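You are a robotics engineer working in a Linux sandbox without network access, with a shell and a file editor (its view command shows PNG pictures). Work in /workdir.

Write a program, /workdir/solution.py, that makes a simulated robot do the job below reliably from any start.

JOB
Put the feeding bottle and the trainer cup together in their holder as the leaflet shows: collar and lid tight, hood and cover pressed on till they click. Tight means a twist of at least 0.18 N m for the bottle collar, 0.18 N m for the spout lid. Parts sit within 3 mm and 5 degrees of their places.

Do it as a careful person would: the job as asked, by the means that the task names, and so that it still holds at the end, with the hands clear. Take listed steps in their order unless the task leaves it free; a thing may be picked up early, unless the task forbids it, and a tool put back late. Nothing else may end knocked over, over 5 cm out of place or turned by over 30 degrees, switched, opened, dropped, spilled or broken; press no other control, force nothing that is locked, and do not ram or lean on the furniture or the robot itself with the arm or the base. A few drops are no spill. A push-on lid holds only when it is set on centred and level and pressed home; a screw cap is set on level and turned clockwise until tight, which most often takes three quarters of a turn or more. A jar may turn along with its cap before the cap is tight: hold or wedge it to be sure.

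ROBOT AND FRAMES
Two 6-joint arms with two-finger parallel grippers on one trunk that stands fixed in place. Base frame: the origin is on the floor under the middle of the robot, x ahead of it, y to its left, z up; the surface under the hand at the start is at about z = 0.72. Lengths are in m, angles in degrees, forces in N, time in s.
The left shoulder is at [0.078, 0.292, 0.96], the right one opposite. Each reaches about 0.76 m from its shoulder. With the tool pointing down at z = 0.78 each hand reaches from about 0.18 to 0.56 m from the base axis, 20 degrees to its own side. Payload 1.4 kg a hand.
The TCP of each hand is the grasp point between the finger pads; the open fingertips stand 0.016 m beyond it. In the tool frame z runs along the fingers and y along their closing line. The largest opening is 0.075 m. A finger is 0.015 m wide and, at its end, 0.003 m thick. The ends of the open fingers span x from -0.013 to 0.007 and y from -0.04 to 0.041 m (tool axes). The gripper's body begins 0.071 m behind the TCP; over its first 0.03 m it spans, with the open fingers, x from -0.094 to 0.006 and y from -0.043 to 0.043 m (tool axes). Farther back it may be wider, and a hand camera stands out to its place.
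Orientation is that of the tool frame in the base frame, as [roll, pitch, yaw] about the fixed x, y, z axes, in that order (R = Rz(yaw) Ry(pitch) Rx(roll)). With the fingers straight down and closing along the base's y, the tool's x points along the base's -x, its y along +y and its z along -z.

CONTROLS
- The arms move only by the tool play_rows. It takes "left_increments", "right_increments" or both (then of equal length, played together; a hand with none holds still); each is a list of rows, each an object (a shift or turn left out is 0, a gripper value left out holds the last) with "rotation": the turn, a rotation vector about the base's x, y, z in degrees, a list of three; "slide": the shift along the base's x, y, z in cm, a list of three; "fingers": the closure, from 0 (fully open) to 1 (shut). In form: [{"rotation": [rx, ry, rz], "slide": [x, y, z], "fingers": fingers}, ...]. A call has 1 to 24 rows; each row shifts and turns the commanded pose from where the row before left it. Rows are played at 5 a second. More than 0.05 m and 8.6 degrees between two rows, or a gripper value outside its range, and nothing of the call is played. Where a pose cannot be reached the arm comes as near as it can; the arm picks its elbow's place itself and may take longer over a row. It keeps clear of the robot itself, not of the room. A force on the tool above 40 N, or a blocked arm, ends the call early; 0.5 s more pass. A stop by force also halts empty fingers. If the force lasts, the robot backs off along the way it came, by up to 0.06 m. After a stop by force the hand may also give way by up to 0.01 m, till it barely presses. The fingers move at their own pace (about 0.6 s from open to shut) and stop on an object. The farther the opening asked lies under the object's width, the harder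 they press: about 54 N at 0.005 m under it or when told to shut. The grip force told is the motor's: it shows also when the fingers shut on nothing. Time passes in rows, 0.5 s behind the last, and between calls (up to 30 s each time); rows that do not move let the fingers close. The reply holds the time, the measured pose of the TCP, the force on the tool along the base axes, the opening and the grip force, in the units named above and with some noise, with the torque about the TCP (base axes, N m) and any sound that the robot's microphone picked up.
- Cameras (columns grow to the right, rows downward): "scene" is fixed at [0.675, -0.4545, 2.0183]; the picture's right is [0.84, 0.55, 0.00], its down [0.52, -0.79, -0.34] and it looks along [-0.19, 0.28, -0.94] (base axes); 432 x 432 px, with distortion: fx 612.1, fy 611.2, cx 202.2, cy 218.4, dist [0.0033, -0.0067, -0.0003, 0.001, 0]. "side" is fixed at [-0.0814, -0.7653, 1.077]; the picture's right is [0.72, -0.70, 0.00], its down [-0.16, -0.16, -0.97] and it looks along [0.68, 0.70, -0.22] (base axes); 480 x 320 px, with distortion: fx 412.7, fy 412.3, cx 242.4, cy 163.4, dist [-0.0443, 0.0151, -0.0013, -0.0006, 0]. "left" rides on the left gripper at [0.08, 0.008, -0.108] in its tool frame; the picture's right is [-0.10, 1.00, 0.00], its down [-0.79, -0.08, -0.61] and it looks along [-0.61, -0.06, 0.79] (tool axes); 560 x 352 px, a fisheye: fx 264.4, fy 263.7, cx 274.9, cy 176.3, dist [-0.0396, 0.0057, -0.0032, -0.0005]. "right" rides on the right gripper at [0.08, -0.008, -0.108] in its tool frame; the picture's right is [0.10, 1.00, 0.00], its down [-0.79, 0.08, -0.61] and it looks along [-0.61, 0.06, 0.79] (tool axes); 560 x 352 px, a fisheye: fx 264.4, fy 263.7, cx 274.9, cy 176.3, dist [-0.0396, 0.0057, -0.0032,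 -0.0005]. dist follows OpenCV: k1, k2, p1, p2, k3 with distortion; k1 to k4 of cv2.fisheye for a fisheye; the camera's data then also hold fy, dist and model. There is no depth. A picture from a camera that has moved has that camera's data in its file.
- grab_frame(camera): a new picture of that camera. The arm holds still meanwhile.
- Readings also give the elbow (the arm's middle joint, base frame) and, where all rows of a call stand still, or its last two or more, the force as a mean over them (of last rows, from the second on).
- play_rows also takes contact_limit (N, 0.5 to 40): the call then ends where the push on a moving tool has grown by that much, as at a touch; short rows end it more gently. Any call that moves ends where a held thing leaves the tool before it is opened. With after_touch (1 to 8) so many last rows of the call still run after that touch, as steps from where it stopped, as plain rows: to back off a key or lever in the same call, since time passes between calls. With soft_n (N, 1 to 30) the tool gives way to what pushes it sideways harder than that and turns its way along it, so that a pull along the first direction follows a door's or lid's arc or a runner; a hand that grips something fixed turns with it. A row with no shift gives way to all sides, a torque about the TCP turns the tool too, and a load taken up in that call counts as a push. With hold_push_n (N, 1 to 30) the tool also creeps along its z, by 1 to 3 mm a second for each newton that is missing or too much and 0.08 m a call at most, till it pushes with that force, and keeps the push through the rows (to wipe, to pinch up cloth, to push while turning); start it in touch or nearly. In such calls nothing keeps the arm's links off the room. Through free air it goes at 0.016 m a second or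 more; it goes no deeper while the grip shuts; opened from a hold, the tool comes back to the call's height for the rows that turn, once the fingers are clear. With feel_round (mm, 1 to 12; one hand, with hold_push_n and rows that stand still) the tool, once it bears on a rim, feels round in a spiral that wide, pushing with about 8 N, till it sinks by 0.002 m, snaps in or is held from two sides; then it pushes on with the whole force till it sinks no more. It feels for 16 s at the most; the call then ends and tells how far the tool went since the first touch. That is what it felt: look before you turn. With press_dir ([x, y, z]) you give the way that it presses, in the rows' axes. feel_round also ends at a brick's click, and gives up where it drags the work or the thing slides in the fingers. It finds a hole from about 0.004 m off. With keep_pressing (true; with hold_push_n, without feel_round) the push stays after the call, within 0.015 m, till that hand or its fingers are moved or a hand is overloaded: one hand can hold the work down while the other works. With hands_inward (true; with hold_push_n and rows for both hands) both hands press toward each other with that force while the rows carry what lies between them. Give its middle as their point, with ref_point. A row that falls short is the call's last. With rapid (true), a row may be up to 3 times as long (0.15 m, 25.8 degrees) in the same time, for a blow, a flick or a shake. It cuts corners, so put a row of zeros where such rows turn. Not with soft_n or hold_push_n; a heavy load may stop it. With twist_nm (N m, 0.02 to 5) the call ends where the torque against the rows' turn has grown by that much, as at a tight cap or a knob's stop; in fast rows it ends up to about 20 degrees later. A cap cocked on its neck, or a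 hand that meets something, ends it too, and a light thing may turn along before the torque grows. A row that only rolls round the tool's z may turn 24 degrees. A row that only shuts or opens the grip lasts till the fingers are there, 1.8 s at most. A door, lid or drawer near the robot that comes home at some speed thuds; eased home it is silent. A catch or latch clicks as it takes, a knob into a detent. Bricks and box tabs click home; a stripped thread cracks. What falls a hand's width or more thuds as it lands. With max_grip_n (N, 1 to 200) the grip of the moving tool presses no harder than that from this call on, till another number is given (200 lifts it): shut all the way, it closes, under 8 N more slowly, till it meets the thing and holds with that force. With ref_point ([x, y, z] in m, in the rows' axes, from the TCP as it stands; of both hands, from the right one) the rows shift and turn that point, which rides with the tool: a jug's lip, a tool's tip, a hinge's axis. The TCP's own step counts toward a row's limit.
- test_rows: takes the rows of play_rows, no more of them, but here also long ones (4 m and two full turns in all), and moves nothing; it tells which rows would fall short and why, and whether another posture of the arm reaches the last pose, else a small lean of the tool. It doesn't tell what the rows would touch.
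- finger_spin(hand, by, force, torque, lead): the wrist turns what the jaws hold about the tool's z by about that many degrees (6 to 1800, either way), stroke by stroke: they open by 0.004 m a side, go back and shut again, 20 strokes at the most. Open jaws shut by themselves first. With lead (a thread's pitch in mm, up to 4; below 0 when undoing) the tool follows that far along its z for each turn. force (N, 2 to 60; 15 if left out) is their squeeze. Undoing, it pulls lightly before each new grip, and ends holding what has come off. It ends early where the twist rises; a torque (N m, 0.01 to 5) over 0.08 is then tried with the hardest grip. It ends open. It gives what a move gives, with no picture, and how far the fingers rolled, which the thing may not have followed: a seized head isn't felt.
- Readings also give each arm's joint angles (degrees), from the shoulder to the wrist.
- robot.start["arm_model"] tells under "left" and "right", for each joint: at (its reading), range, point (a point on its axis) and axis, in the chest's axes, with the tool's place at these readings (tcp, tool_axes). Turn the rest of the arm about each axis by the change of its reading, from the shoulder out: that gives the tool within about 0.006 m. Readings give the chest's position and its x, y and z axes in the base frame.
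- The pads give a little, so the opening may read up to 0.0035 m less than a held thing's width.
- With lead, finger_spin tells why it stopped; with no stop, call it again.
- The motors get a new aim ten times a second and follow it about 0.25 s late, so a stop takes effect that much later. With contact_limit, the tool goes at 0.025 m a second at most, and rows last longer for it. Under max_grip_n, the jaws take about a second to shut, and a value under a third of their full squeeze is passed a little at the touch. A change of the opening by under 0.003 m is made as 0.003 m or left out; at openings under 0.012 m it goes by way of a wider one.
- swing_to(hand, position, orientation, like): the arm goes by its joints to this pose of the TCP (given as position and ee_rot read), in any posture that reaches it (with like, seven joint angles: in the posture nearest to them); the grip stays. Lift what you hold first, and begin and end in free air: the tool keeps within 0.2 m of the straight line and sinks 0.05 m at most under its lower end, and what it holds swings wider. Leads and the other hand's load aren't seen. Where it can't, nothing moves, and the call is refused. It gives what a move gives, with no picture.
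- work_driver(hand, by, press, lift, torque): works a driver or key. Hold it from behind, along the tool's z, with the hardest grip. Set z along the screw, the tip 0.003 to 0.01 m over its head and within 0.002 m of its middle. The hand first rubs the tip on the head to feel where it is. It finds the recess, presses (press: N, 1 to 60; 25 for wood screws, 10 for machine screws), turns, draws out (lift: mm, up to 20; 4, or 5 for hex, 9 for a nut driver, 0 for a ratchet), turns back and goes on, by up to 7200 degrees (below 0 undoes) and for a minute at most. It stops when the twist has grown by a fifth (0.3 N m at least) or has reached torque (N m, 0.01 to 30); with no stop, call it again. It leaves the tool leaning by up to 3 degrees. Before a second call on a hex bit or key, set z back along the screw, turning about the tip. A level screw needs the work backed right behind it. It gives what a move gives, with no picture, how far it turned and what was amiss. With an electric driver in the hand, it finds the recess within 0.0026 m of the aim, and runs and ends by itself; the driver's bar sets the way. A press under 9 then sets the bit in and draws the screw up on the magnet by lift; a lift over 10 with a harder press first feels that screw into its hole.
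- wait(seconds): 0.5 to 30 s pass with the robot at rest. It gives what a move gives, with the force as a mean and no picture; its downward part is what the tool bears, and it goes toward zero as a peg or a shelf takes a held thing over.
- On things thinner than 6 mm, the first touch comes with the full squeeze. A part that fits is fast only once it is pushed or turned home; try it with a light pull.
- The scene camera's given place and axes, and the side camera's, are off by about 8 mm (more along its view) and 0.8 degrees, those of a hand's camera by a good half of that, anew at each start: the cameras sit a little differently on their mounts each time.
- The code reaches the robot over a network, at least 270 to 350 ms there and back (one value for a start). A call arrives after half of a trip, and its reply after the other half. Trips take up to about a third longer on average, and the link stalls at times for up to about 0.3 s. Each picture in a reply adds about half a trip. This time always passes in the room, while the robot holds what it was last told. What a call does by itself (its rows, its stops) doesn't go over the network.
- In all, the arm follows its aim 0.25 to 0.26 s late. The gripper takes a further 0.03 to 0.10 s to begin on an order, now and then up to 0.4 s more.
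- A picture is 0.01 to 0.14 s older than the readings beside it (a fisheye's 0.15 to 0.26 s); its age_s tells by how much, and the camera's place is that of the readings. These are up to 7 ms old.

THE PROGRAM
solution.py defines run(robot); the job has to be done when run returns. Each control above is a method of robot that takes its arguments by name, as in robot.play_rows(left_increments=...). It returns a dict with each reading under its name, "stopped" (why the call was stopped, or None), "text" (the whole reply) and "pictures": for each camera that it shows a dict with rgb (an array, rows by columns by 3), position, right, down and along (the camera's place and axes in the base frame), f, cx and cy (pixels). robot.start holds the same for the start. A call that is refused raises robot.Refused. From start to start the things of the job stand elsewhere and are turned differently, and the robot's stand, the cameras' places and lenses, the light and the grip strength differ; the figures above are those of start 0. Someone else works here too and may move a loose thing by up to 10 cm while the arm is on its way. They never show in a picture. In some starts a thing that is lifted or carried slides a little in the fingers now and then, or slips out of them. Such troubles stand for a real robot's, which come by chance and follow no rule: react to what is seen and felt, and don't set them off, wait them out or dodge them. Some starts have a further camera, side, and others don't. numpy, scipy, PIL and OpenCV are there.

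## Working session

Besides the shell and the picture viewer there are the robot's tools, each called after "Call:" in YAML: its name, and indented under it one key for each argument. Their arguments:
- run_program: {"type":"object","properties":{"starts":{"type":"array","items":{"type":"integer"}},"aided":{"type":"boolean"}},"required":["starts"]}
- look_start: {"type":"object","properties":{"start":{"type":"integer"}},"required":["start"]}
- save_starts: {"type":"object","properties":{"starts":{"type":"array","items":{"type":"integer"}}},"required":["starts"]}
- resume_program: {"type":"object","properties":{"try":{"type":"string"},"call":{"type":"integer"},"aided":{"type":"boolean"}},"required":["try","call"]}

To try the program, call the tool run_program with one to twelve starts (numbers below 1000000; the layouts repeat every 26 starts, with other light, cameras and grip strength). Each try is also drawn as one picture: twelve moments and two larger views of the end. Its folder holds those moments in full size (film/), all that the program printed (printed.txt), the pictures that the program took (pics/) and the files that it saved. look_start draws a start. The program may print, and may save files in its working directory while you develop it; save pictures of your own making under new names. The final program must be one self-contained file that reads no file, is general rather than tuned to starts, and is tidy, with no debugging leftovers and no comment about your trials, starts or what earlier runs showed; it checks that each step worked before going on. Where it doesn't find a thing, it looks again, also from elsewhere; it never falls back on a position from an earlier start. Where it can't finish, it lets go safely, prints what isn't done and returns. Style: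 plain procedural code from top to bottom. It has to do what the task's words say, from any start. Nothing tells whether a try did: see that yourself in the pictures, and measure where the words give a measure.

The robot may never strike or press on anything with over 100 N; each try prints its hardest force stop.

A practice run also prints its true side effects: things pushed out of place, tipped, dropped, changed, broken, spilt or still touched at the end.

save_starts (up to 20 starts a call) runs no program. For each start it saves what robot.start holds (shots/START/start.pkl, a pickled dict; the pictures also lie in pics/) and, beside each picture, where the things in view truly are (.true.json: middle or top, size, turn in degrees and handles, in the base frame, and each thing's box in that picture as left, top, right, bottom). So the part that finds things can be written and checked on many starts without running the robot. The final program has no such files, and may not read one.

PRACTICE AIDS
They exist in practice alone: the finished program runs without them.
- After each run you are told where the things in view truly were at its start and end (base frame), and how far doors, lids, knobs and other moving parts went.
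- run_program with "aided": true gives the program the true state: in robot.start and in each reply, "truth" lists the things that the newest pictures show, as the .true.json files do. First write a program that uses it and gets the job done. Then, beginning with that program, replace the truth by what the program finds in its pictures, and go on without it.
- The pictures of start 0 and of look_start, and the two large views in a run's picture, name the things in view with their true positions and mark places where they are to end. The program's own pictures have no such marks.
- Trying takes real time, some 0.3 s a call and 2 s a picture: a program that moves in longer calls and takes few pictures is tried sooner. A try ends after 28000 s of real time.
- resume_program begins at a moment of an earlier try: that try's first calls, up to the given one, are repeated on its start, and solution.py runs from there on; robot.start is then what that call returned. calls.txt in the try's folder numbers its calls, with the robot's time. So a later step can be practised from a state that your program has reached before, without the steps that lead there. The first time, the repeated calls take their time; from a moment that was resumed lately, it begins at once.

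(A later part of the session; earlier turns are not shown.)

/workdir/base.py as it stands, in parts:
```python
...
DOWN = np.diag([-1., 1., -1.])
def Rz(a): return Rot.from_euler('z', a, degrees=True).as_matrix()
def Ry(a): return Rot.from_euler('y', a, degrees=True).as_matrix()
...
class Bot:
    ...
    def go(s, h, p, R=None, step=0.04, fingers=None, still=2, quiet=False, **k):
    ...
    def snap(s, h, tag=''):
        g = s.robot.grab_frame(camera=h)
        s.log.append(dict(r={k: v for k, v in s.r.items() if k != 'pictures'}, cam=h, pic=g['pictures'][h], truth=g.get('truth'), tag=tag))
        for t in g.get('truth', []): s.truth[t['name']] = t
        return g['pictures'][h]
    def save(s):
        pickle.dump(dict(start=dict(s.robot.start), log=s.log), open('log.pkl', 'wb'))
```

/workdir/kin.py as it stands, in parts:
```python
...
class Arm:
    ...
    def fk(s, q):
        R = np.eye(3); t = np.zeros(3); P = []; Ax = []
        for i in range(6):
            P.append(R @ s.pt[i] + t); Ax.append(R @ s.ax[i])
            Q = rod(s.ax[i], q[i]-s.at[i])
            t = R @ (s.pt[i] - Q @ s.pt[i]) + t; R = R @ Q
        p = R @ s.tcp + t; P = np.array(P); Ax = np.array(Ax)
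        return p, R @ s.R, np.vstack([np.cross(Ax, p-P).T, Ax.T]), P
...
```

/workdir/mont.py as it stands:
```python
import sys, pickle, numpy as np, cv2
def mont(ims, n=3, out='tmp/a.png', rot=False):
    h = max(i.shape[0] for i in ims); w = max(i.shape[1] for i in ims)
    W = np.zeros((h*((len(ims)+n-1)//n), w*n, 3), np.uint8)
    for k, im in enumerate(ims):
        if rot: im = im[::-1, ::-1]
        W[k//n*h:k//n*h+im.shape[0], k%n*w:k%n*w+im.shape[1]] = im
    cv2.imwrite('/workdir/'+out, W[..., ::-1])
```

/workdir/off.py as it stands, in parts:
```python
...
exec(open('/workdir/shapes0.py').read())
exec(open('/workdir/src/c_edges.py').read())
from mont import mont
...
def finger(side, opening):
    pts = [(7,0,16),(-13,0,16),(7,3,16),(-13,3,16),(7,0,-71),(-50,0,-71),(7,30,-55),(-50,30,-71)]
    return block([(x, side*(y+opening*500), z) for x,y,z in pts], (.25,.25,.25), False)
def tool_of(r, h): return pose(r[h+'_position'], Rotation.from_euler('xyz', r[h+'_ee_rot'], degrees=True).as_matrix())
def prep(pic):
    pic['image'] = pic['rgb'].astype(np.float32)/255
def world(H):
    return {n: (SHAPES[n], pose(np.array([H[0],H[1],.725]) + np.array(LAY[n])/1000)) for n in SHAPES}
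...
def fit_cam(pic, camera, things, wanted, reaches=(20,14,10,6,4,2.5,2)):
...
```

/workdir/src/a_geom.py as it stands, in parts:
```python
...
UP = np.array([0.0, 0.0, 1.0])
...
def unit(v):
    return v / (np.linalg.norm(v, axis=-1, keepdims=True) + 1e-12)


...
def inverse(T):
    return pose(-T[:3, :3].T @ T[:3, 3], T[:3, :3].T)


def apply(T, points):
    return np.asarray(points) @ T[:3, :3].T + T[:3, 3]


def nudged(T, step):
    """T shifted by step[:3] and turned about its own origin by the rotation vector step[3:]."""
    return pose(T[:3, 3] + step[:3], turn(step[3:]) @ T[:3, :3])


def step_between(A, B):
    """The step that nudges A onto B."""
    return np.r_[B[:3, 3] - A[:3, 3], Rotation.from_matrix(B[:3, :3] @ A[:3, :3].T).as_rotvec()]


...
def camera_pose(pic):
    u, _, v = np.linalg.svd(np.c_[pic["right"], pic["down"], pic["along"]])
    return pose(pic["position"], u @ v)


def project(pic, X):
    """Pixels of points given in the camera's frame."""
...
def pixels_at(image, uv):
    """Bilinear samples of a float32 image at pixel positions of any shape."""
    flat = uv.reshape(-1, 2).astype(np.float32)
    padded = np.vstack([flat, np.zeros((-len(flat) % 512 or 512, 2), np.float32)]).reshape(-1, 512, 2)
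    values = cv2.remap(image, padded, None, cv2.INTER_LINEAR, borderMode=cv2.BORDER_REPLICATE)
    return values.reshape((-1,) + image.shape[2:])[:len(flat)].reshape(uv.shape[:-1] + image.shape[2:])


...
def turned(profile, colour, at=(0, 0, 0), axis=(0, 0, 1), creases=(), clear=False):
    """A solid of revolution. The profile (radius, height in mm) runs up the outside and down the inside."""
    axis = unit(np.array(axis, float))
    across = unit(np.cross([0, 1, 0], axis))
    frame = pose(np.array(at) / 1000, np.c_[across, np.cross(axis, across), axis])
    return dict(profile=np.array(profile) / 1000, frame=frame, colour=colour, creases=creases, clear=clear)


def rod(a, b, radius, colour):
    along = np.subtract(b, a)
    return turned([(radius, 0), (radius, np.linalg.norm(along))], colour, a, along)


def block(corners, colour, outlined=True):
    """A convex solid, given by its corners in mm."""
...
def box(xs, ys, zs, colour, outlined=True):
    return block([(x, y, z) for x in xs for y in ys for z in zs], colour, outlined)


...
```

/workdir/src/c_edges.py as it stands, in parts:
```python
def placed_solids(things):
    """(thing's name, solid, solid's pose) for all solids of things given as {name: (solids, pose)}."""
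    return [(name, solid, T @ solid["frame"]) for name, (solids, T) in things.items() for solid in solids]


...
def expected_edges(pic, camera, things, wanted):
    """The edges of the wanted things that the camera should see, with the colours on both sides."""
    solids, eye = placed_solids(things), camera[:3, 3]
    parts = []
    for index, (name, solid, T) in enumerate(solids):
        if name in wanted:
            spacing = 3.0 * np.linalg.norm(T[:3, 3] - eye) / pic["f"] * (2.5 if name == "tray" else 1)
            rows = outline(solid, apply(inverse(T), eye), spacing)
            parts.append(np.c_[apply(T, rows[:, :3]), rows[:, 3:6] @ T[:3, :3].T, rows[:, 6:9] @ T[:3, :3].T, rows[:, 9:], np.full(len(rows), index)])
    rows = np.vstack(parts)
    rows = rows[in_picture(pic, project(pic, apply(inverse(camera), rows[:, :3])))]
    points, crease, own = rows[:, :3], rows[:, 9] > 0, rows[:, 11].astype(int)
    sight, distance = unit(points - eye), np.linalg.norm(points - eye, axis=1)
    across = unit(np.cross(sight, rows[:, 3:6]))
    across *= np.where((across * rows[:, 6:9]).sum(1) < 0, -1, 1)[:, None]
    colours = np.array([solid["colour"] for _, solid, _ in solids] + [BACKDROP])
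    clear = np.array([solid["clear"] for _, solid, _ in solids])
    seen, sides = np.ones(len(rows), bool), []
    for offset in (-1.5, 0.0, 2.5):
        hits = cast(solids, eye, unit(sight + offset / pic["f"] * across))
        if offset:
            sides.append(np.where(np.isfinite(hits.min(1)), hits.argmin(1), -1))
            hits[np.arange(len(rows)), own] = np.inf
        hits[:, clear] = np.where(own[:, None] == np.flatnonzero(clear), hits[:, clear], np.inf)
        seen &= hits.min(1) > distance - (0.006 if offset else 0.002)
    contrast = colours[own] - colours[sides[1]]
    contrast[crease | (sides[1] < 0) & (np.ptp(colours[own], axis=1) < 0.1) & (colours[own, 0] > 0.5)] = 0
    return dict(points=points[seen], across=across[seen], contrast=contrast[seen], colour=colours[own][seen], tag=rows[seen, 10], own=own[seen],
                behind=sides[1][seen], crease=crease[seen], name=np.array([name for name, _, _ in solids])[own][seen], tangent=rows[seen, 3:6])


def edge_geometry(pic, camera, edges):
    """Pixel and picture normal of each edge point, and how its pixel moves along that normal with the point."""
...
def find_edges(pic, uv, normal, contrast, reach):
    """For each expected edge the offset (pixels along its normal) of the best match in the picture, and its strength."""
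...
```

View /workdir/tmp/a.png

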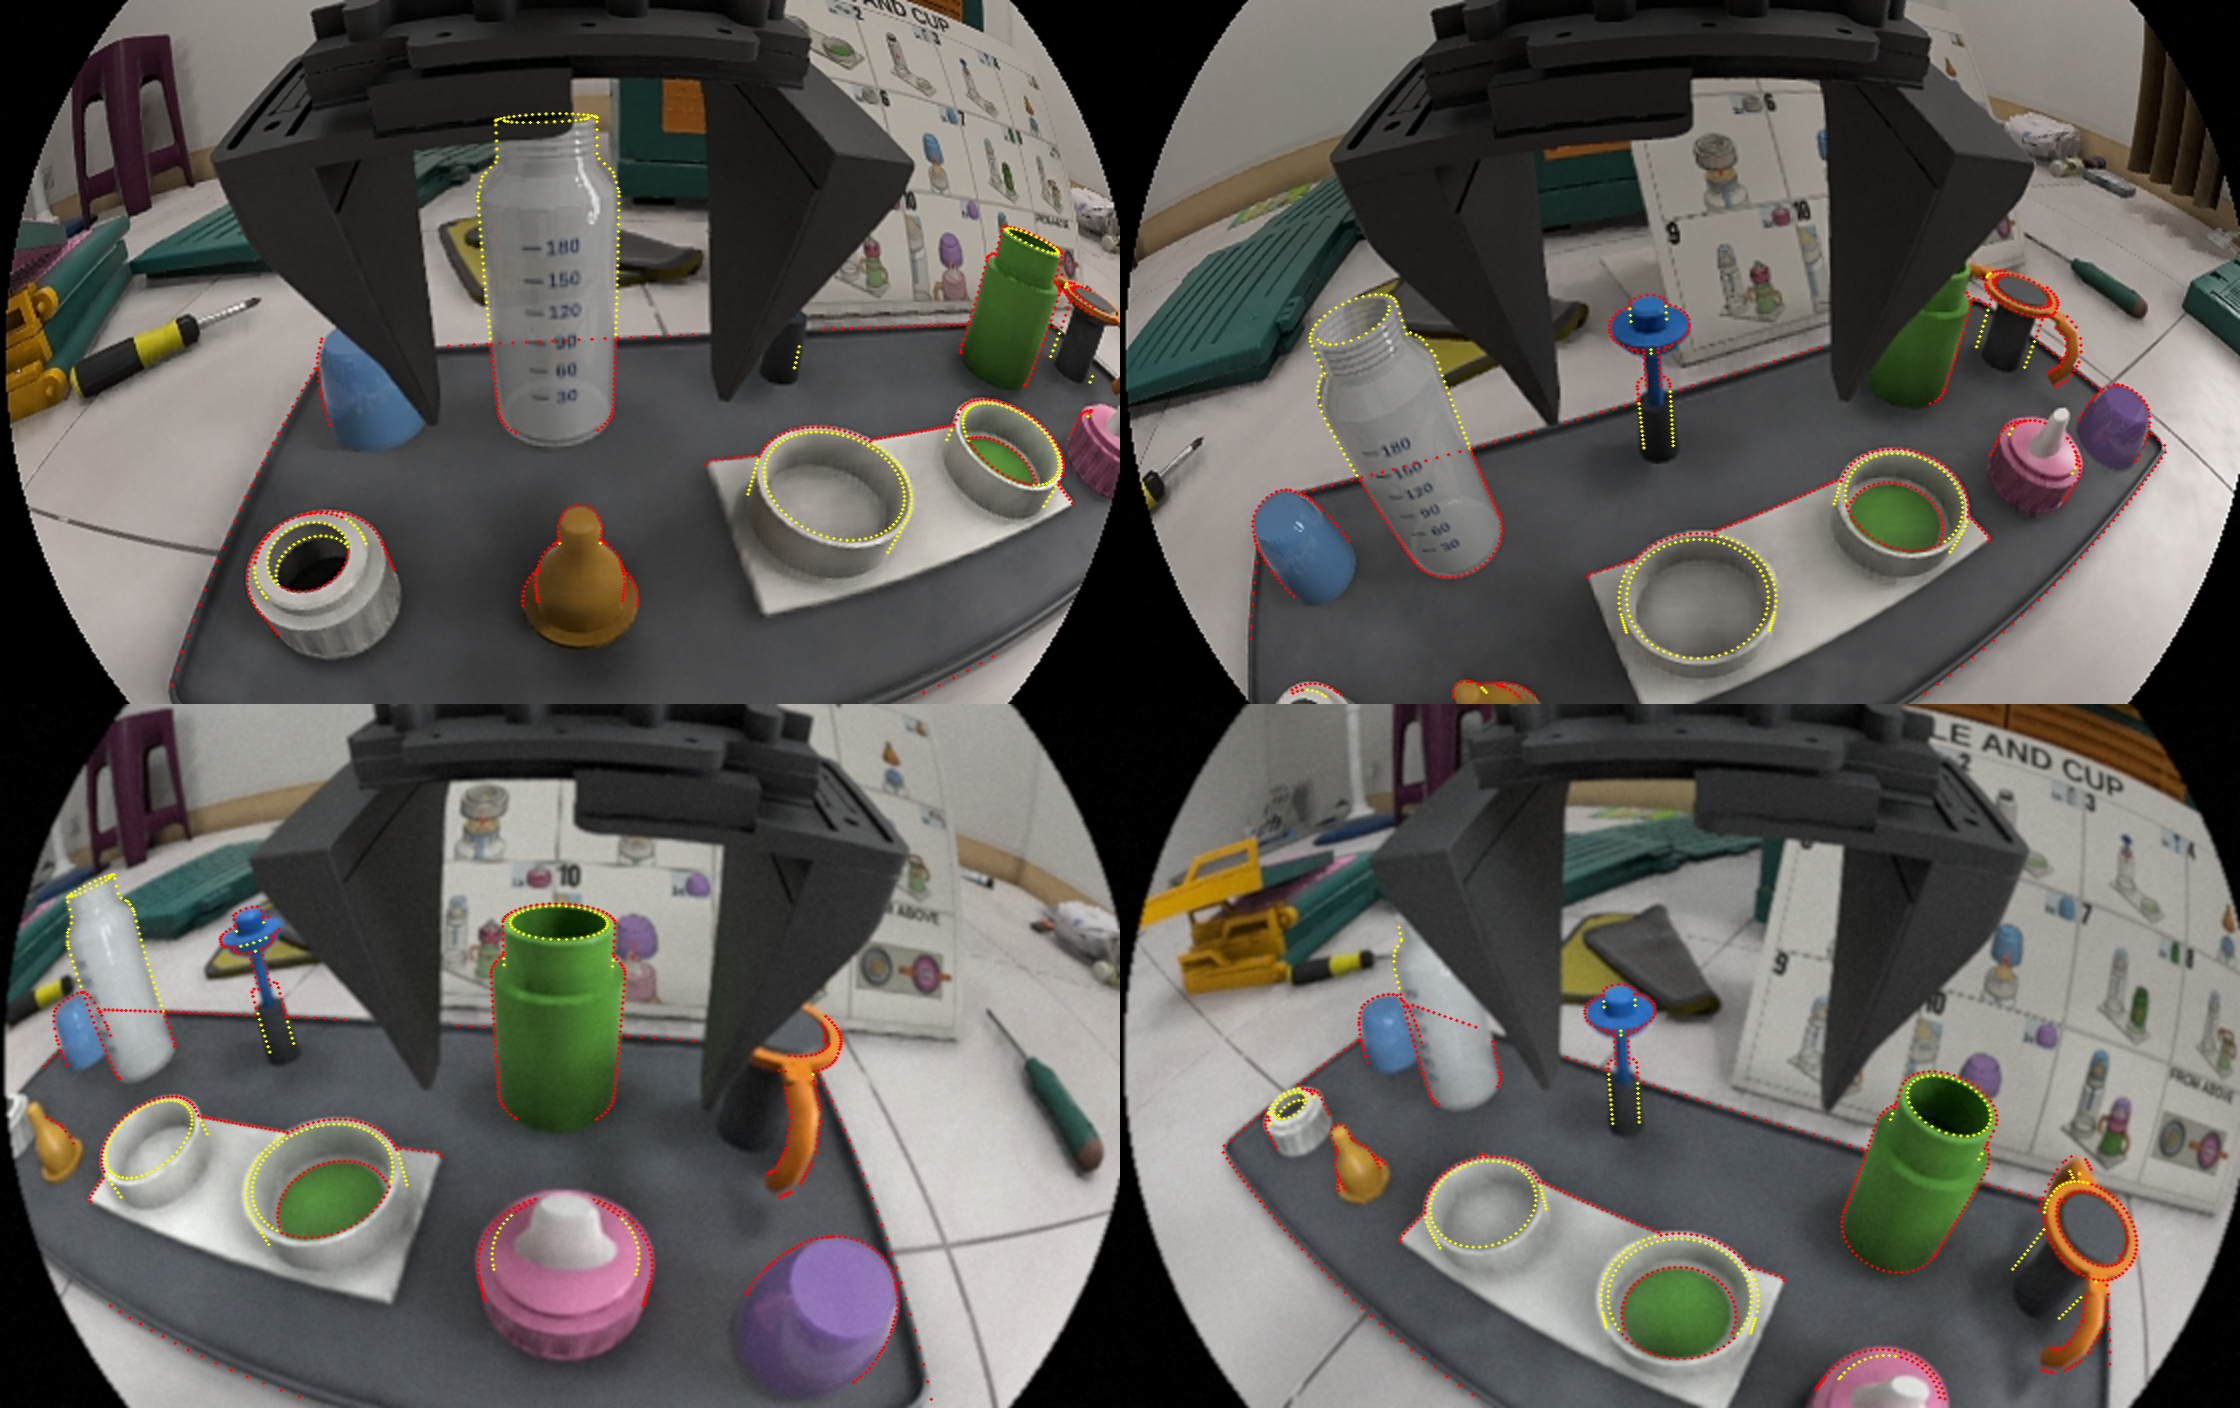

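```bash
cd /workdir; cat > shapes0.py <<'EOF'
WHITE, DARK, GREY = (1.0, 1.0, 1.0), (0.35, 0.35, 0.37), (0.7, 0.7, 0.7)
GREEN, PINK, PURPLE, SKY, BLUE, AMBER, ORANGE = (0.3, 0.62, 0.17), (0.95, 0.47, 0.66), (0.66, 0.45, 0.85), (0.36, 0.56, 0.8), (0.12, 0.38, 0.76), (0.8, 0.52, 0.17), (1.0, 0.52, 0.14)
PAR = dict(
 bottle=[23.5,3,26,100,24,107,18,113,128,15],
 vent=[3.3,70,11,72,14.5,79,18,81,8,91],
 teat=[18,2,13.3,12,12,19,7,27,5.5,31,5.8,38,4.5,42],
 collar=[24.5,18,19.5,22.5,18,24,14,17],
 hood=[24,12,23,25,20.5,37,16.5,45,24],
 cup=[25,4,28,68,26.5,70,22.5,90,19.5],
 lid=[28,19,23,24,14,28],
 cover=[27.5,10,25.5,20,22,29,18.5,34,27.5],
 ring=[23.5,28.5,4,0,36,1,50,-3,56.5,-15,55,-30,47,-43,5,6.5],
 holder=[37,90,4,53,30.5,27.5,22,-53,32.5,29.5,25,4.3],
 tray=[106.5,276.5,3.5,0,-5],
 posts=[8,33,17,21,60,45],
)
def build(n, p):
    if n=='bottle': return [turned([(0,0),(p[0],0),(p[2],p[1]),(p[2],p[3]),(p[4],p[5]),(p[6],p[7]),(p[6],p[8]),(p[9],p[8]),(p[9],113)], GREY)]
    if n=='vent': return [turned([(0,0),(p[0],0),(p[0],p[1]),(p[2],p[3]),(p[4],p[5]),(p[6],p[5]),(p[6],p[7]),(p[8],p[7]),(p[8],p[9]),(0,p[9])], BLUE)]
    if n=='teat': return [turned([(0,0),(p[0],0),(p[0],p[1]),(p[2],p[1]),(p[2],p[3]),(p[4],p[5]),(p[6],p[7]),(p[8],p[9]),(p[10],p[11]),(p[12],p[13]),(0,p[13])], AMBER)]
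    if n=='collar': return [turned([(0,0),(p[0],0),(p[0],p[1]),(p[2],p[1]),(p[2],p[3]),(p[4],p[5]),(p[6],p[5]),(p[6],p[7]),(19,p[7]),(19,0)], WHITE, creases=(6,))]
    if n=='hood': return [turned([(0,0),(p[8],0),(p[0],p[1]),(p[2],p[3]),(p[4],p[5]),(p[6],p[7]),(0,p[7])], SKY)]
    if n=='cup': return [turned([(0,0),(p[0],0),(p[2],p[1]),(p[2],p[3]),(p[4],p[5]),(p[6],p[5]),(p[6],p[7]),(p[8],p[7]),(p[8],3),(0,3)], GREEN, creases=(7,))]
    if n=='lid': return [turned([(0,0),(p[0],0),(p[0],p[1]),(p[2],p[1]),(p[2],p[3]),(p[4],p[5]),(0,p[5])], PINK), block([(x*np.cos(a),y*np.sin(a),z) for x,y,z in ((10,13,28),(7,8,49)) for a in np.arange(8)*np.pi/4], WHITE, False)]
    if n=='cover': return [turned([(0,0),(p[8],0),(p[0],p[1]),(p[2],p[3]),(p[4],p[5]),(p[6],p[7]),(0,p[7])], PURPLE)]
    if n=='ring':
        k=np.reshape(p[4:14],(5,2))
        return [turned([(p[0],p[3]+2),(p[0],p[3]),(p[1],p[3]),(p[1],p[2]),(p[0],p[2]),(p[0],p[3]+2)], ORANGE)] + [rod((s*a[0],0,a[1]),(s*b[0],0,b[1]),p[14],ORANGE) for s in (-1,1) for a,b in zip(k[:-1],k[1:])] + [box((s*27,s*37),(-p[15],p[15]),(p[3],p[2]),ORANGE) for s in (-1,1)]
    if n=='holder': return [box((-p[0],p[0]),(-p[1],p[1]),(0,p[2]),WHITE), turned([(p[4],4),(p[4],p[6]),(p[5],p[6]),(p[5],4)],WHITE,at=(0,p[3],0)), turned([(p[8],4),(p[8],p[6]),(p[9],p[6]),(p[9],4)],WHITE,at=(0,p[7],0)), turned([(0,p[11]-.1),(p[10],p[11]-.1),(p[10],p[11]),(0,p[11])],GREEN,at=(0,p[7],0))]
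    if n=='tray':
        x,y=p[0],p[1]
        return [box((-x,x),(-y,y),(-5,-.05),DARK,False)]+[rod((s*x,-y+8,p[3]),(s*x,y-8,p[3]),p[2],DARK) for s in (-1,1)]+[rod((-x+8,s*y,p[3]),(x-8,s*y,p[3]),p[2],DARK) for s in (-1,1)]
    if n=='posts': return [turned([(p[0],0),(p[0],p[1]),(0,p[1])],DARK,at=(72,30,0)), turned([(p[2],0),(p[2],p[5]),(p[3],p[5]+1),(p[3],p[4]),(0,p[4])],DARK,at=(40,-228,0))]
SHAPES={n:build(n,np.array(p,float)) for n,p in PAR.items()}
LAY = dict(collar=(-20,228,0), teat=(-20,145,0), lid=(-20,-148,0), cover=(-38,-235,0), hood=(82,232,0), bottle=(82,148,0), vent=(102,30,0), cup=(86,-135,0), ring=(70,-228,55), holder=(0,0,0), tray=(30,0,0), posts=(30,0,0))
EOF
python3 - <<'EOF'
import re
s=open('/workdir/src/c_edges.py').read()
s=s.replace('''    clear = np.array([solid["clear"] for _, solid, _ in solids])\n''','')
s=s.replace('''        hits[:, clear] = np.where(own[:, None] == np.flatnonzero(clear), hits[:, clear], np.inf)\n''','')
s=s.replace('''            spacing = 3.0 * np.linalg.norm(T[:3, 3] - eye) / pic["f"] * (2.5 if name == "tray" else 1)''','''            spacing = 0.006 if name == "tray" else 3.0 * np.linalg.norm(T[:3, 3] - eye) / pic["f"]''')
s=s.replace('''    contrast = colours[own] - colours[sides[1]]''','''    seen &= (colours[own] != DARK).any(1) | (colours[sides[1]] != DARK).any(1)
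    contrast = colours[own] - colours[sides[1]]''')
open('/workdir/src/c_edges.py','w').write(s)
s=open('/workdir/off.py').read()
s=s.replace("def tool_of","def hand_solids(op): return [finger(1,op),finger(-1,op),box((-94,12),(-60,60),(-110,-58),(.25,.25,.25),False)]\ndef tool_of")
open('/workdir/off.py','w').write(s)
EOF
cat > bundle.py <<'EOF'
from off import *
import off as O
GAMMA=float(sys.argv[1]) if len(sys.argv)>1 else 1
def surf(solid, tag, loc):
    # point of a (changed) solid for the tag and the local bearing
    i=np.floor(tag+1e-9).astype(int); s=(tag-i)[:,None]
    if 'corners' in solid: return None
    pr=solid['profile']; rz=pr[i]*(1-s)+pr[np.minimum(i+1,len(pr)-1)]*s
    d=unit(loc[:,:2]); return apply(solid['frame'], np.c_[d*rz[:,:1], rz[:,1]])
def moved_pts(s0, s1, tag, P):
    if 'corners' in s0:
        i=np.floor(tag).astype(int); s=(tag-i)[:,None]; E=np.array(s0['edges'])
        return s1['corners'][E[i,0]]*(1-s)+s1['corners'][E[i,1]]*s
    return surf(s1, tag, apply(inverse(s0['frame']),P))
data=[]
for run,H in RUNS if 'RUNS' in dir() else (('006_start26',(.452,-.03)),('005_start11',(.452,.02))):
    d=pickle.load(open(f'runs/{run}/log.pkl','rb'))
    for l in d['log']:
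        if l['cam']=='scene': continue
        pic=l['pic']; prep(pic); pic['image']=pic['image']**GAMMA*(1 if GAMMA==1 else 1.3); h=l['cam']; T=tool_of(l['r'],h); C0=camera_pose(pic)
        th=world(H); th['hand']=(hand_solids(.075),T)
        C,_,_=fit_cam(pic,C0,th,[n for n in SHAPES if n!='posts'],(24,14,8,4))
        data.append(dict(pic=pic,C=C,C0=C0,T=T,H=H,grp=(run,h),r=l['r'],h=h,start=d['start'],run=run))
par={n:np.array(p,float) for n,p in PAR.items()}; p0=np.concatenate(list(par.values()))
ofs=dict(zip(par,np.cumsum([0]+[len(p) for p in par.values()]))); NP=len(p0)
grps=sorted({d['grp'] for d in data}); bias=np.zeros(len(grps))
for it,reach in enumerate((4,3,3,2.5,2,2,2,2)):
    O.SHAPES.update({n:build(n,p) for n,p in par.items()})
    pert={n:[build(n,p+.01*np.eye(len(p))[k]) for k in range(len(p))] for n,p in par.items()}
    N=NP+len(grps); A=np.zeros((N,N)); b=np.zeros(N); st_all=[]
    for d in data:
        th=world(d['H']); th['hand']=(hand_solids(.075),d['C']@inverse(d['C0'])@d['T']); pic=d['pic']
        e=expected_edges(pic,d['C'],th,list(par)); uv,n,g=edge_geometry(pic,d['C'],e)
        off,st=find_edges(pic,uv,n,e['contrast'],reach)
        known=np.linalg.norm(e['contrast'],axis=1)>.12
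        at=uv+off[:,None]*n; lin,lout=(pixels_at(pic['image'],at+k*n).mean(1) for k in (-2,2))
        sg=(lin-lout)/(lin+lout+.02)
        Js=np.zeros((len(uv),N)); gi=grps.index(d['grp']); Js[:,NP+gi]=sg; off=off-sg*bias[gi]
        sol=placed_solids(th); first={}
        for k,(nm,_,_) in enumerate(sol): first.setdefault(nm,k)
        for k in np.unique(e['own']):
            nm=sol[k][0]; m=e['own']==k; P=apply(inverse(th[nm][1]),e['points'][m]); s0=sol[k][1]
            P0=moved_pts(s0,s0,e['tag'][m],P)
            for j,sp in enumerate(pert[nm]): Js[m,ofs[nm]+j]=((moved_pts(s0,sp[k-first[nm]],e['tag'][m],P)-P0)*g[m]).sum(1)/.01
        Jc=-np.c_[g,np.cross(e['points']-d['C'][:3,3],g)]
        w=np.clip(st/.04,0,1)*np.where(known,1,.3)/(1+(off/(reach/4))**2)
        Hc=np.linalg.inv(Jc.T@(w[:,None]*Jc)+np.diag([1/.01**2]*3+[1/.05**2]*3)); B=Jc.T@(w[:,None]*Js); bc=Jc.T@(w*off)
        A+=Js.T@(w[:,None]*Js)-B.T@Hc@B; b+=Js.T@(w*off)-B.T@Hc@bc; d['sol']=(Hc,B,bc)
        st_all.append((e['name'][st>.02],off[st>.02],known[st>.02]))
    pc=np.concatenate(list(par.values())); lam=1.
    A[:NP,:NP]+=lam*np.eye(NP); b[:NP]+=lam*(p0-pc)
    x=np.linalg.solve(A,b)*1.3
    for n in par: par[n]=par[n]+x[ofs[n]:ofs[n]+len(par[n])]
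    bias+=x[NP:]
    for d in data: Hc,B,bc=d['sol']; d['C']=nudged(d['C'],Hc@(1.3*bc-B@x))
    nm,of,kn=(np.concatenate(z) for z in zip(*st_all))
    print(it,np.median(abs(of)).round(3),bias)
for n in par: print(f" {n}={par[n].round(1).tolist()},  # {np.median(abs(of[(nm==n)&kn])):.2f} {np.median(abs(of[(nm==n)&~kn])) if ((nm==n)&~kn).any() else 0:.2f}")
pickle.dump((par,data),open('tmp/bundle.pkl','wb'))
EOF
(python3 bundle.py 2.2 > tmp/g22.txt &) ; sleep 5; python3 bundle.py 1; cat tmp/g22.txt
```

```text
0 0.548 [0.357 0.418 0.42  0.759]
1 0.287 [0.357 0.487 0.339 0.846]
2 0.256 [0.346 0.49  0.304 0.829]
3 0.249 [0.326 0.475 0.281 0.815]
4 0.239 [0.299 0.452 0.254 0.794]
5 0.233 [0.285 0.441 0.246 0.786]
6 0.23 [0.275 0.438 0.243 0.78 ]
7 0.226 [0.271 0.433 0.243 0.779]
 bottle=[25.4, 3.4, 25.9, 101.3, 22.5, 106.0, 18.2, 112.4, 126.5, 15.2],  # 0.20 0.31
 vent=[3.9, 65.6, 13.2, 70.6, 15.8, 76.4, 17.7, 79.1, 8.4, 88.4],  # 0.22 0.97
 teat=[17.8, 1.6, 13.6, 12.0, 11.5, 17.2, 6.3, 25.2, 5.6, 30.8, 5.5, 37.2, 4.5, 39.7],  # 0.22 0.28
 collar=[24.6, 17.2, 20.3, 21.8, 17.7, 22.5, 14.1, 14.8],  # 0.24 0.20
 hood=[23.6, 11.9, 21.7, 24.8, 19.9, 36.3, 16.1, 43.4, 24.2],  # 0.25 0.00
 cup=[26.8, 3.8, 27.8, 66.4, 25.3, 67.8, 22.1, 88.5, 19.6],  # 0.24 0.36
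 lid=[28.1, 20.5, 27.9, 21.1, 14.9, 29.3],  # 0.23 0.00
 cover=[27.4, 11.1, 24.8, 20.0, 21.6, 28.4, 18.7, 33.1, 27.5],  # 0.22 0.00
 ring=[23.2, 28.3, 3.1, -1.1, 35.4, -1.6, 49.0, -4.5, 55.0, -15.6, 53.8, -29.3, 46.0, -42.4, 4.8, 5.5],  # 0.21 0.58
 holder=[35.9, 89.3, 3.6, 52.0, 31.0, 28.5, 20.9, -51.9, 33.1, 30.5, 24.0, 3.7],  # 0.19 0.37
 tray=[106.5, 276.0, 4.6, 0.8, -5.0],  # 0.11 0.00
 posts=[9.2, 33.4, 15.9, 23.1, 58.0, 48.3],  # 0.18 0.00
0 0.595 [-0.173 -0.241 -0.097 -0.238]
1 0.314 [-0.187 -0.198 -0.174 -0.207]
2 0.268 [-0.208 -0.203 -0.213 -0.222]
3 0.26 [-0.215 -0.204 -0.227 -0.231]
4 0.248 [-0.22  -0.202 -0.227 -0.233]
5 0.243 [-0.225 -0.204 -0.227 -0.236]
6 0.24 [-0.227 -0.205 -0.225 -0.237]
7 0.239 [-0.23  -0.205 -0.225 -0.238]
 bottle=[25.5, 3.4, 26.0, 101.2, 22.5, 106.0, 18.2, 112.4, 126.5, 15.1],  # 0.23 0.32
 vent=[4.0, 65.4, 13.2, 70.4, 16.4, 76.4, 17.8, 79.0, 8.4, 88.5],  # 0.23 1.06
 teat=[17.8, 1.6, 13.5, 12.2, 11.4, 17.4, 6.1, 25.4, 5.8, 31.0, 5.4, 37.7, 4.5, 39.8],  # 0.24 0.29
 collar=[24.7, 17.1, 19.6, 22.2, 18.0, 22.5, 14.0, 14.7],  # 0.24 0.25
 hood=[23.5, 11.9, 21.6, 24.8, 19.9, 36.3, 16.0, 43.4, 24.1],  # 0.27 0.00
 cup=[27.2, 3.7, 27.9, 66.2, 25.4, 67.8, 22.2, 88.4, 19.4],  # 0.29 0.39
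 lid=[28.2, 20.5, 27.1, 22.0, 14.5, 28.9],  # 0.28 2.57
 cover=[27.3, 10.9, 24.8, 20.1, 21.4, 28.5, 18.8, 32.9, 27.5],  # 0.27 0.00
 ring=[23.4, 28.3, 3.1, -1.2, 35.4, -1.7, 49.0, -4.5, 55.0, -15.4, 54.0, -29.3, 46.0, -42.4, 4.9, 5.6],  # 0.19 0.57
 holder=[36.0, 89.3, 3.6, 52.0, 31.1, 28.5, 20.9, -51.9, 33.2, 30.4, 24.0, 3.6],  # 0.21 0.31
 tray=[106.5, 276.5, 4.0, 0.8, -5.0],  # 0.12 0.00
 posts=[9.0, 33.2, 15.7, 23.1, 57.9, 48.4],  # 0.15 0.00
```

```bash
cd /workdir; python3 - <<'EOF'
s=open('shapes0.py').read()
a=s.index('PAR = dict('); b=s.index('def build')
s=s[:a]+'''PAR = dict(
 bottle=[25.4, 4.8, 26.0, 102.6, 22.5, 107.4, 18.2, 113.8, 128, 15.1,1.4],
 vent=[4.0, 67, 13.2, 72, 16, 77.8, 17.8, 80.4, 8.4, 90],
 teat=[17.8, 3, 13.5, 13.5, 11.4, 18.7, 6.2, 26.7, 5.7, 32.3, 5.5, 39, 4.5, 41.2,1.4],
 collar=[24.6, 18.5, 19.8, 23, 18.0, 24, 14.0, 16.1,1.4],
 hood=[23.5, 13.3, 21.6, 26.2, 19.9, 37.7, 16.0, 45, 24.1,1.4],
 cup=[27.0, 5.1, 27.9, 67.7, 25.4, 69.2, 22.2, 90, 19.5,1.4],
 lid=[28.1, 21.5, 23, 26, 14.5, 30.3,1.4],
 cover=[27.3, 12.4, 24.8, 21.4, 21.5, 29.9, 18.8, 34.2, 27.5,1.4],
 ring=[23.3, 28.3, 4.5, .2, 35.4, -.3, 49.0, -3.1, 55.0, -14, 54.0, -28, 46.0, -41, 4.9, 5.6],
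 holder=[36.0, 89.3, 5, 52.0, 31.1, 28.5, 22.2, -52, 33.2, 30.4, 24.0, 5,1.4],
 tray=[106.5, 276.3, 4.2, 2.2, -5.0],
 posts=[9.0, 34.6, 15.8, 23.1, 59.3, 49.8],
)
PIN=dict(bottle=8,collar=5,hood=7,cup=7,cover=7,holder=6)
'''+s[b:]
import re
s=s.replace("[turned([(0,0),(p[0],0),(p[2],p[1])","[turned([(0,p[-1]),(p[0],p[-1]),(p[2],p[1])").replace("[turned([(0,0),(p[0],0),(p[0],p[1]),(p[2],p[1])","[turned([(0,p[-1]),(p[0],p[-1]),(p[0],p[1]),(p[2],p[1])").replace("[turned([(0,0),(p[8],0)","[turned([(0,p[-1]),(p[8],p[-1])").replace("(-p[1],p[1]),(0,p[2])","(-p[1],p[1]),(p[-1],p[2])")
s=s.replace("(p[4],p[5]),(0,p[5])], PINK)","(p[4],p[5]),(0,p[5])], PINK, creases=(2,4))")
open('shapes0.py','w').write(s)
s=open('bundle.py').read()
s=s.replace("    x=np.linalg.solve(A,b)*1.3","    for n,j in PIN.items(): k=ofs[n]+j; A[k,k]+=300; b[k]+=300*(p0[k]-pc[k])\n    x=np.linalg.solve(A,b)*1.3")
open('bundle.py','w').write(s)
EOF
python3 bundle.py 1.7 | tail -13
python3 -c "
from off import *
import off as O
par,data=pickle.load(open('tmp/bundle.pkl','rb'))
O.SHAPES.update({n:build(n,p) for n,p in par.items()})
def crop(i,n,dz,s):
    d=data[i]; th=world(d['H']); pic=d['pic']
    cx,cy=project(pic,apply(inverse(d['C']),th[n][1][:3,3]+dz*UP)); k=400/(2*s)
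    im=cv2.warpAffine(pic['rgb'],np.array([[-k,0,200+k*cx],[0,-k,200+k*cy]]),(400,400),flags=cv2.INTER_CUBIC)
    e=expected_edges(pic,d['C'],th,[n]); uv,_,_=edge_geometry(pic,d['C'],e)
    for p in uv: q=200-k*(p-[cx,cy]); cv2.circle(im,(int(q[0]*16),int(q[1]*16)),20,(255,255,0),-1,cv2.LINE_AA,4)
    return im
mont([crop(0,'collar',.012,45),crop(18,'lid',.02,58),crop(8,'vent',.07,45),crop(5,'vent',.07,25),crop(28,'ring',-.015,110),crop(5,'holder',.0,130)],3)
"
```

```text
7 0.19 [-0.049  0.009 -0.079  0.082]
 bottle=[25.0, 4.8, 25.9, 103.0, 22.2, 107.2, 18.2, 113.5, 128.0, 15.3, 0.8],  # 0.19 0.30
 vent=[4.0, 66.0, 13.5, 72.3, 16.6, 77.8, 17.8, 80.6, 8.5, 89.9],  # 0.20 1.05
 teat=[17.9, 2.8, 13.5, 13.5, 11.8, 18.2, 6.6, 25.9, 5.7, 31.9, 5.6, 38.3, 4.7, 41.0, 2.1],  # 0.17 0.26
 collar=[24.5, 18.4, 18.3, 24.2, 18.7, 24.0, 14.1, 16.0, 0.2],  # 0.15 0.17
 hood=[23.6, 13.1, 21.6, 26.2, 19.9, 37.6, 15.9, 45.0, 23.8, 0.5],  # 0.23 0.00
 cup=[27.0, 4.8, 27.9, 67.7, 25.3, 68.9, 22.2, 90.0, 19.5, 1.5],  # 0.25 0.38
 lid=[28.0, 22.2, 23.2, 26.5, 14.4, 30.1, 1.0],  # 0.18 0.21
 cover=[27.3, 12.7, 24.7, 21.6, 21.5, 29.7, 18.9, 34.2, 27.2, 0.6],  # 0.20 0.00
 ring=[23.4, 28.3, 4.6, 0.3, 35.4, -0.3, 49.0, -3.1, 55.0, -14.1, 53.9, -27.9, 46.0, -41.0, 4.8, 5.6],  # 0.19 0.58
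 holder=[36.6, 89.9, 4.4, 52.0, 31.1, 28.4, 22.3, -51.9, 33.2, 30.5, 24.0, 5.2, 4.0],  # 0.13 0.36
 tray=[106.5, 276.1, 4.4, 2.1, -5.0],  # 0.10 0.00
 posts=[9.1, 34.7, 15.7, 23.2, 59.4, 50.0],  # 0.15 0.00
```

View /workdir/tmp/a.png

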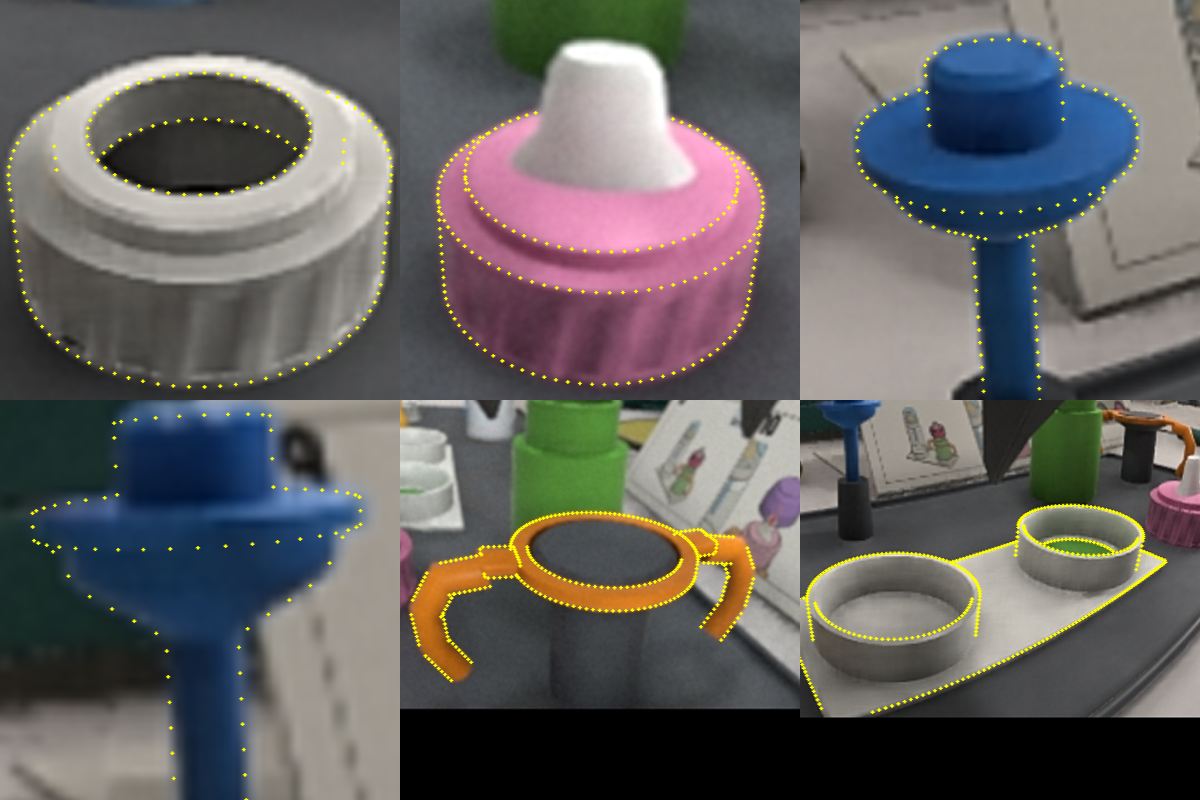

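```bash
cd /workdir; cat > kfit.py <<'EOF'
from off import *
from kin import Arm, J
par,data=pickle.load(open('tmp/bundle.pkl','rb'))
def feats(A,d):
    h=d['h']; q=np.radians(d['r'][h+'_joint angles'])[J]
    p,R,Jc,P=A.fk(q); Ax=Jc[3:].T; c=d['C0'][:3,3]
    Jcam=np.vstack([np.cross(Ax,c-P).T,Ax.T])
    # gravity torque features
    pts=[(P[1]+P[2])/2,(P[2]+P[3])/2,P[3],P[4],P[5]+.03*R[:,2]]; ms=[1.4,1.0,.4,.4,.7]; first=[1,2,3,4,5]
    tau=np.array([sum(m*Ax[j]@np.cross(x-P[j],[0,0,-9.81]) for x,m,f in zip(pts,ms,first) if f>=j) for j in range(6)])
    Rc=d['C0'][:3,:3]; M=np.zeros((6,6)); M[:3,:3]=R; M[3:,3:]=R
    return q,Jcam,tau,M
for grp in sorted({d['grp'] for d in data}):
    D=[d for d in data if d['grp']==grp]; A=Arm(D[0]['start'],grp[1])
    Y=np.array([step_between(d['C0'],d['C']) for d in D]); F=[feats(A,d) for d in D]
    Wt=np.array([1/.0005]*3+[1/.002]*3)
    print(grp,'raw mean',(Y.mean(0)*[1e3,1e3,1e3,57.3,57.3,57.3]).round(1),'sd',(Y.std(0)*[1e3,1e3,1e3,57.3,57.3,57.3]).round(2))
    for name,fn,sig in (
        ('off+mount',lambda q,Jc,tau,M:np.c_[Jc,M],[.03]*6+[.004]*3+[.008]*3),
        ('off+mount+sag',lambda q,Jc,tau,M:np.c_[Jc,M,Jc*tau],[.03]*6+[.004]*3+[.008]*3+[.01]*6),
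        ('off+mount+world',lambda q,Jc,tau,M:np.c_[Jc,M,np.eye(6)],[.03]*6+[.004]*3+[.008]*3+[.004]*3+[.008]*3),
        ('off+mount+sag+world',lambda q,Jc,tau,M:np.c_[Jc,M,Jc*tau,np.eye(6)],[.03]*6+[.004]*3+[.008]*3+[.01]*6+[.004]*3+[.008]*3)):
        X=np.array([fn(*f) for f in F]); Xw=(X*Wt[None,:,None]).reshape(-1,X.shape[2]); yw=(Y*Wt).ravel()
        x=np.linalg.solve(Xw.T@Xw+np.diag(1/np.array(sig)**2),Xw.T@yw); r=Y-X@x
        print('  ',name,(r.std(0)*[1e3,1e3,1e3,57.3,57.3,57.3]).round(2))
        if name=='off+mount+sag+world': print('      off',np.degrees(x[:6]).round(1),'mount',(x[6:9]*1e3).round(1),np.degrees(x[9:12]).round(2),'sag',np.degrees(x[12:18]).round(2),'world',(x[18:21]*1e3).round(1),np.degrees(x[21:]).round(2))
EOF
python3 kfit.py
```

```text
('005_start11', 'left') raw mean [ 4.2 -4.4 -2.3  0.   0.6  1.6] sd [0.85 1.68 0.64 0.64 0.14 0.13]
   off+mount [0.75 0.83 0.93 0.06 0.08 0.09]
   off+mount+sag [0.61 0.85 0.79 0.06 0.08 0.09]
   off+mount+world [0.45 0.85 0.37 0.04 0.09 0.08]
   off+mount+sag+world [0.36 0.84 0.31 0.04 0.09 0.08]
      off [ 0.1 -0.8  0.3  1.5  0.4  1.8] mount [-6.  -0.7  3.3] [ 0.19 -0.47 -0.12] sag [ 0.    0.03  0.03  0.4  -0.09 -0.  ] world [ 3.8 -1.  -3.5] [-0.13 -0.4  -0.1 ]
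('005_start11', 'right') raw mean [ 3.5 -0.1 -0.3  0.4  1.   2. ] sd [1.9  1.8  0.99 0.78 0.3  0.31]
   off+mount [0.58 0.96 1.44 0.07 0.08 0.09]
   off+mount+sag [0.52 0.95 1.26 0.07 0.09 0.08]
   off+mount+world [0.54 0.85 0.69 0.03 0.08 0.07]
   off+mount+sag+world [0.48 0.83 0.59 0.04 0.08 0.07]
      off [-0.5 -0.6  0.9  1.1 -2.  -1.9] mount [-1.   2.4  1.5] [ 0.12 -0.62 -0.2 ] sag [ 0.    0.05 -0.06  0.58 -0.2   0.  ] world [ 7.2  3.5 -1. ] [-0.24 -0.56  0.16]
('006_start26', 'left') raw mean [ 4.8 -1.2 -4.5 -1.4 -1.2  1.3] sd [0.82 1.2  2.3  0.28 0.35 0.26]
   off+mount [0.59 0.66 1.   0.17 0.19 0.14]
   off+mount+sag [0.44 0.63 0.62 0.12 0.11 0.14]
   off+mount+world [0.51 0.77 0.65 0.05 0.17 0.14]
   off+mount+sag+world [0.43 0.65 0.58 0.06 0.1  0.13]
      off [ 0.1 -1.8  1.1 -1.3 -0.   1.5] mount [-3.6  3.4  6.8] [ 0.29 -0.07 -0.2 ] sag [ 0.    0.11 -0.07  0.66 -0.17  0.  ] world [-1.   0.1 -1.2] [-0.02 -0.64  0.07]
('006_start26', 'right') raw mean [-4.   0.2 -6.   0.6 -1.3 -0.7] sd [1.28 0.91 1.03 0.25 0.34 0.19]
   off+mount [0.95 0.63 1.12 0.13 0.15 0.13]
   off+mount+sag [0.58 0.72 0.58 0.12 0.12 0.13]
   off+mount+world [0.48 0.59 0.6  0.08 0.13 0.11]
   off+mount+sag+world [0.37 0.52 0.51 0.07 0.08 0.11]
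      off [ 0.3 -1.1  0.  -1.1  0.1  1.1] mount [ 3.4 -1.   2.9] [-0.17 -0.12  0.1 ] sag [ 0.    0.08  0.01  0.61  0.26 -0.  ] world [-3.8 -2.6 -3. ] [-0.16 -0.42  0.09]
```

```bash
cd /workdir; cat > probe2.py <<'EOF'
def tool(yaw, tilt): return Rz(yaw) @ Ry(-tilt) @ DOWN
def run(robot):
    b = Bot(robot)
    H = np.array(b.truth['feeding bottle']['centre']) - [.082, .148, 0]; H[2] = 0
    b.go('right', [0.27, -0.42, 0.97], DOWN)
    out = []
    for h, sg in (('left', 1), ('right', -1)):
        for f, p, R in ((0,[-.05,.12,.93],tool(0,10)), (.3,[-.0,.2,.92],tool(-sg*30,20)), (.55,[0,.02,.92],tool(-sg*50,25)), (.8,[0,.05,.92],tool(sg*10,35)), (1,[-.05,.15,.9],tool(sg*35,15)), (.4,[-.07,.05,.86],tool(-sg*20,20)),(.15,[0,.05,.9],tool(-sg*20,20))):
            b.go(h, H + np.array(p)*[1,sg,1], R, fingers=f, still=4); b.snap(h)
        if h == 'left':
            for ax in range(3):
                seq = [1]*5 + [-1]*8
                tr = []
                for s in seq:
                    p, R = b.cmd[h]; b.go(h, p + np.eye(3)[ax]*s*.0015, still=0)
                    tr.append((np.array(b.r[h+'_position']) - b.cmd[h][0])[ax]*1000)
                print(ax, np.round(tr, 1).tolist())
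        b.go(h, [0.27, sg*0.42, 0.97], DOWN)
    b.save()
EOF
cat base.py probe2.py > solution.py
```

```text
(no output)
```

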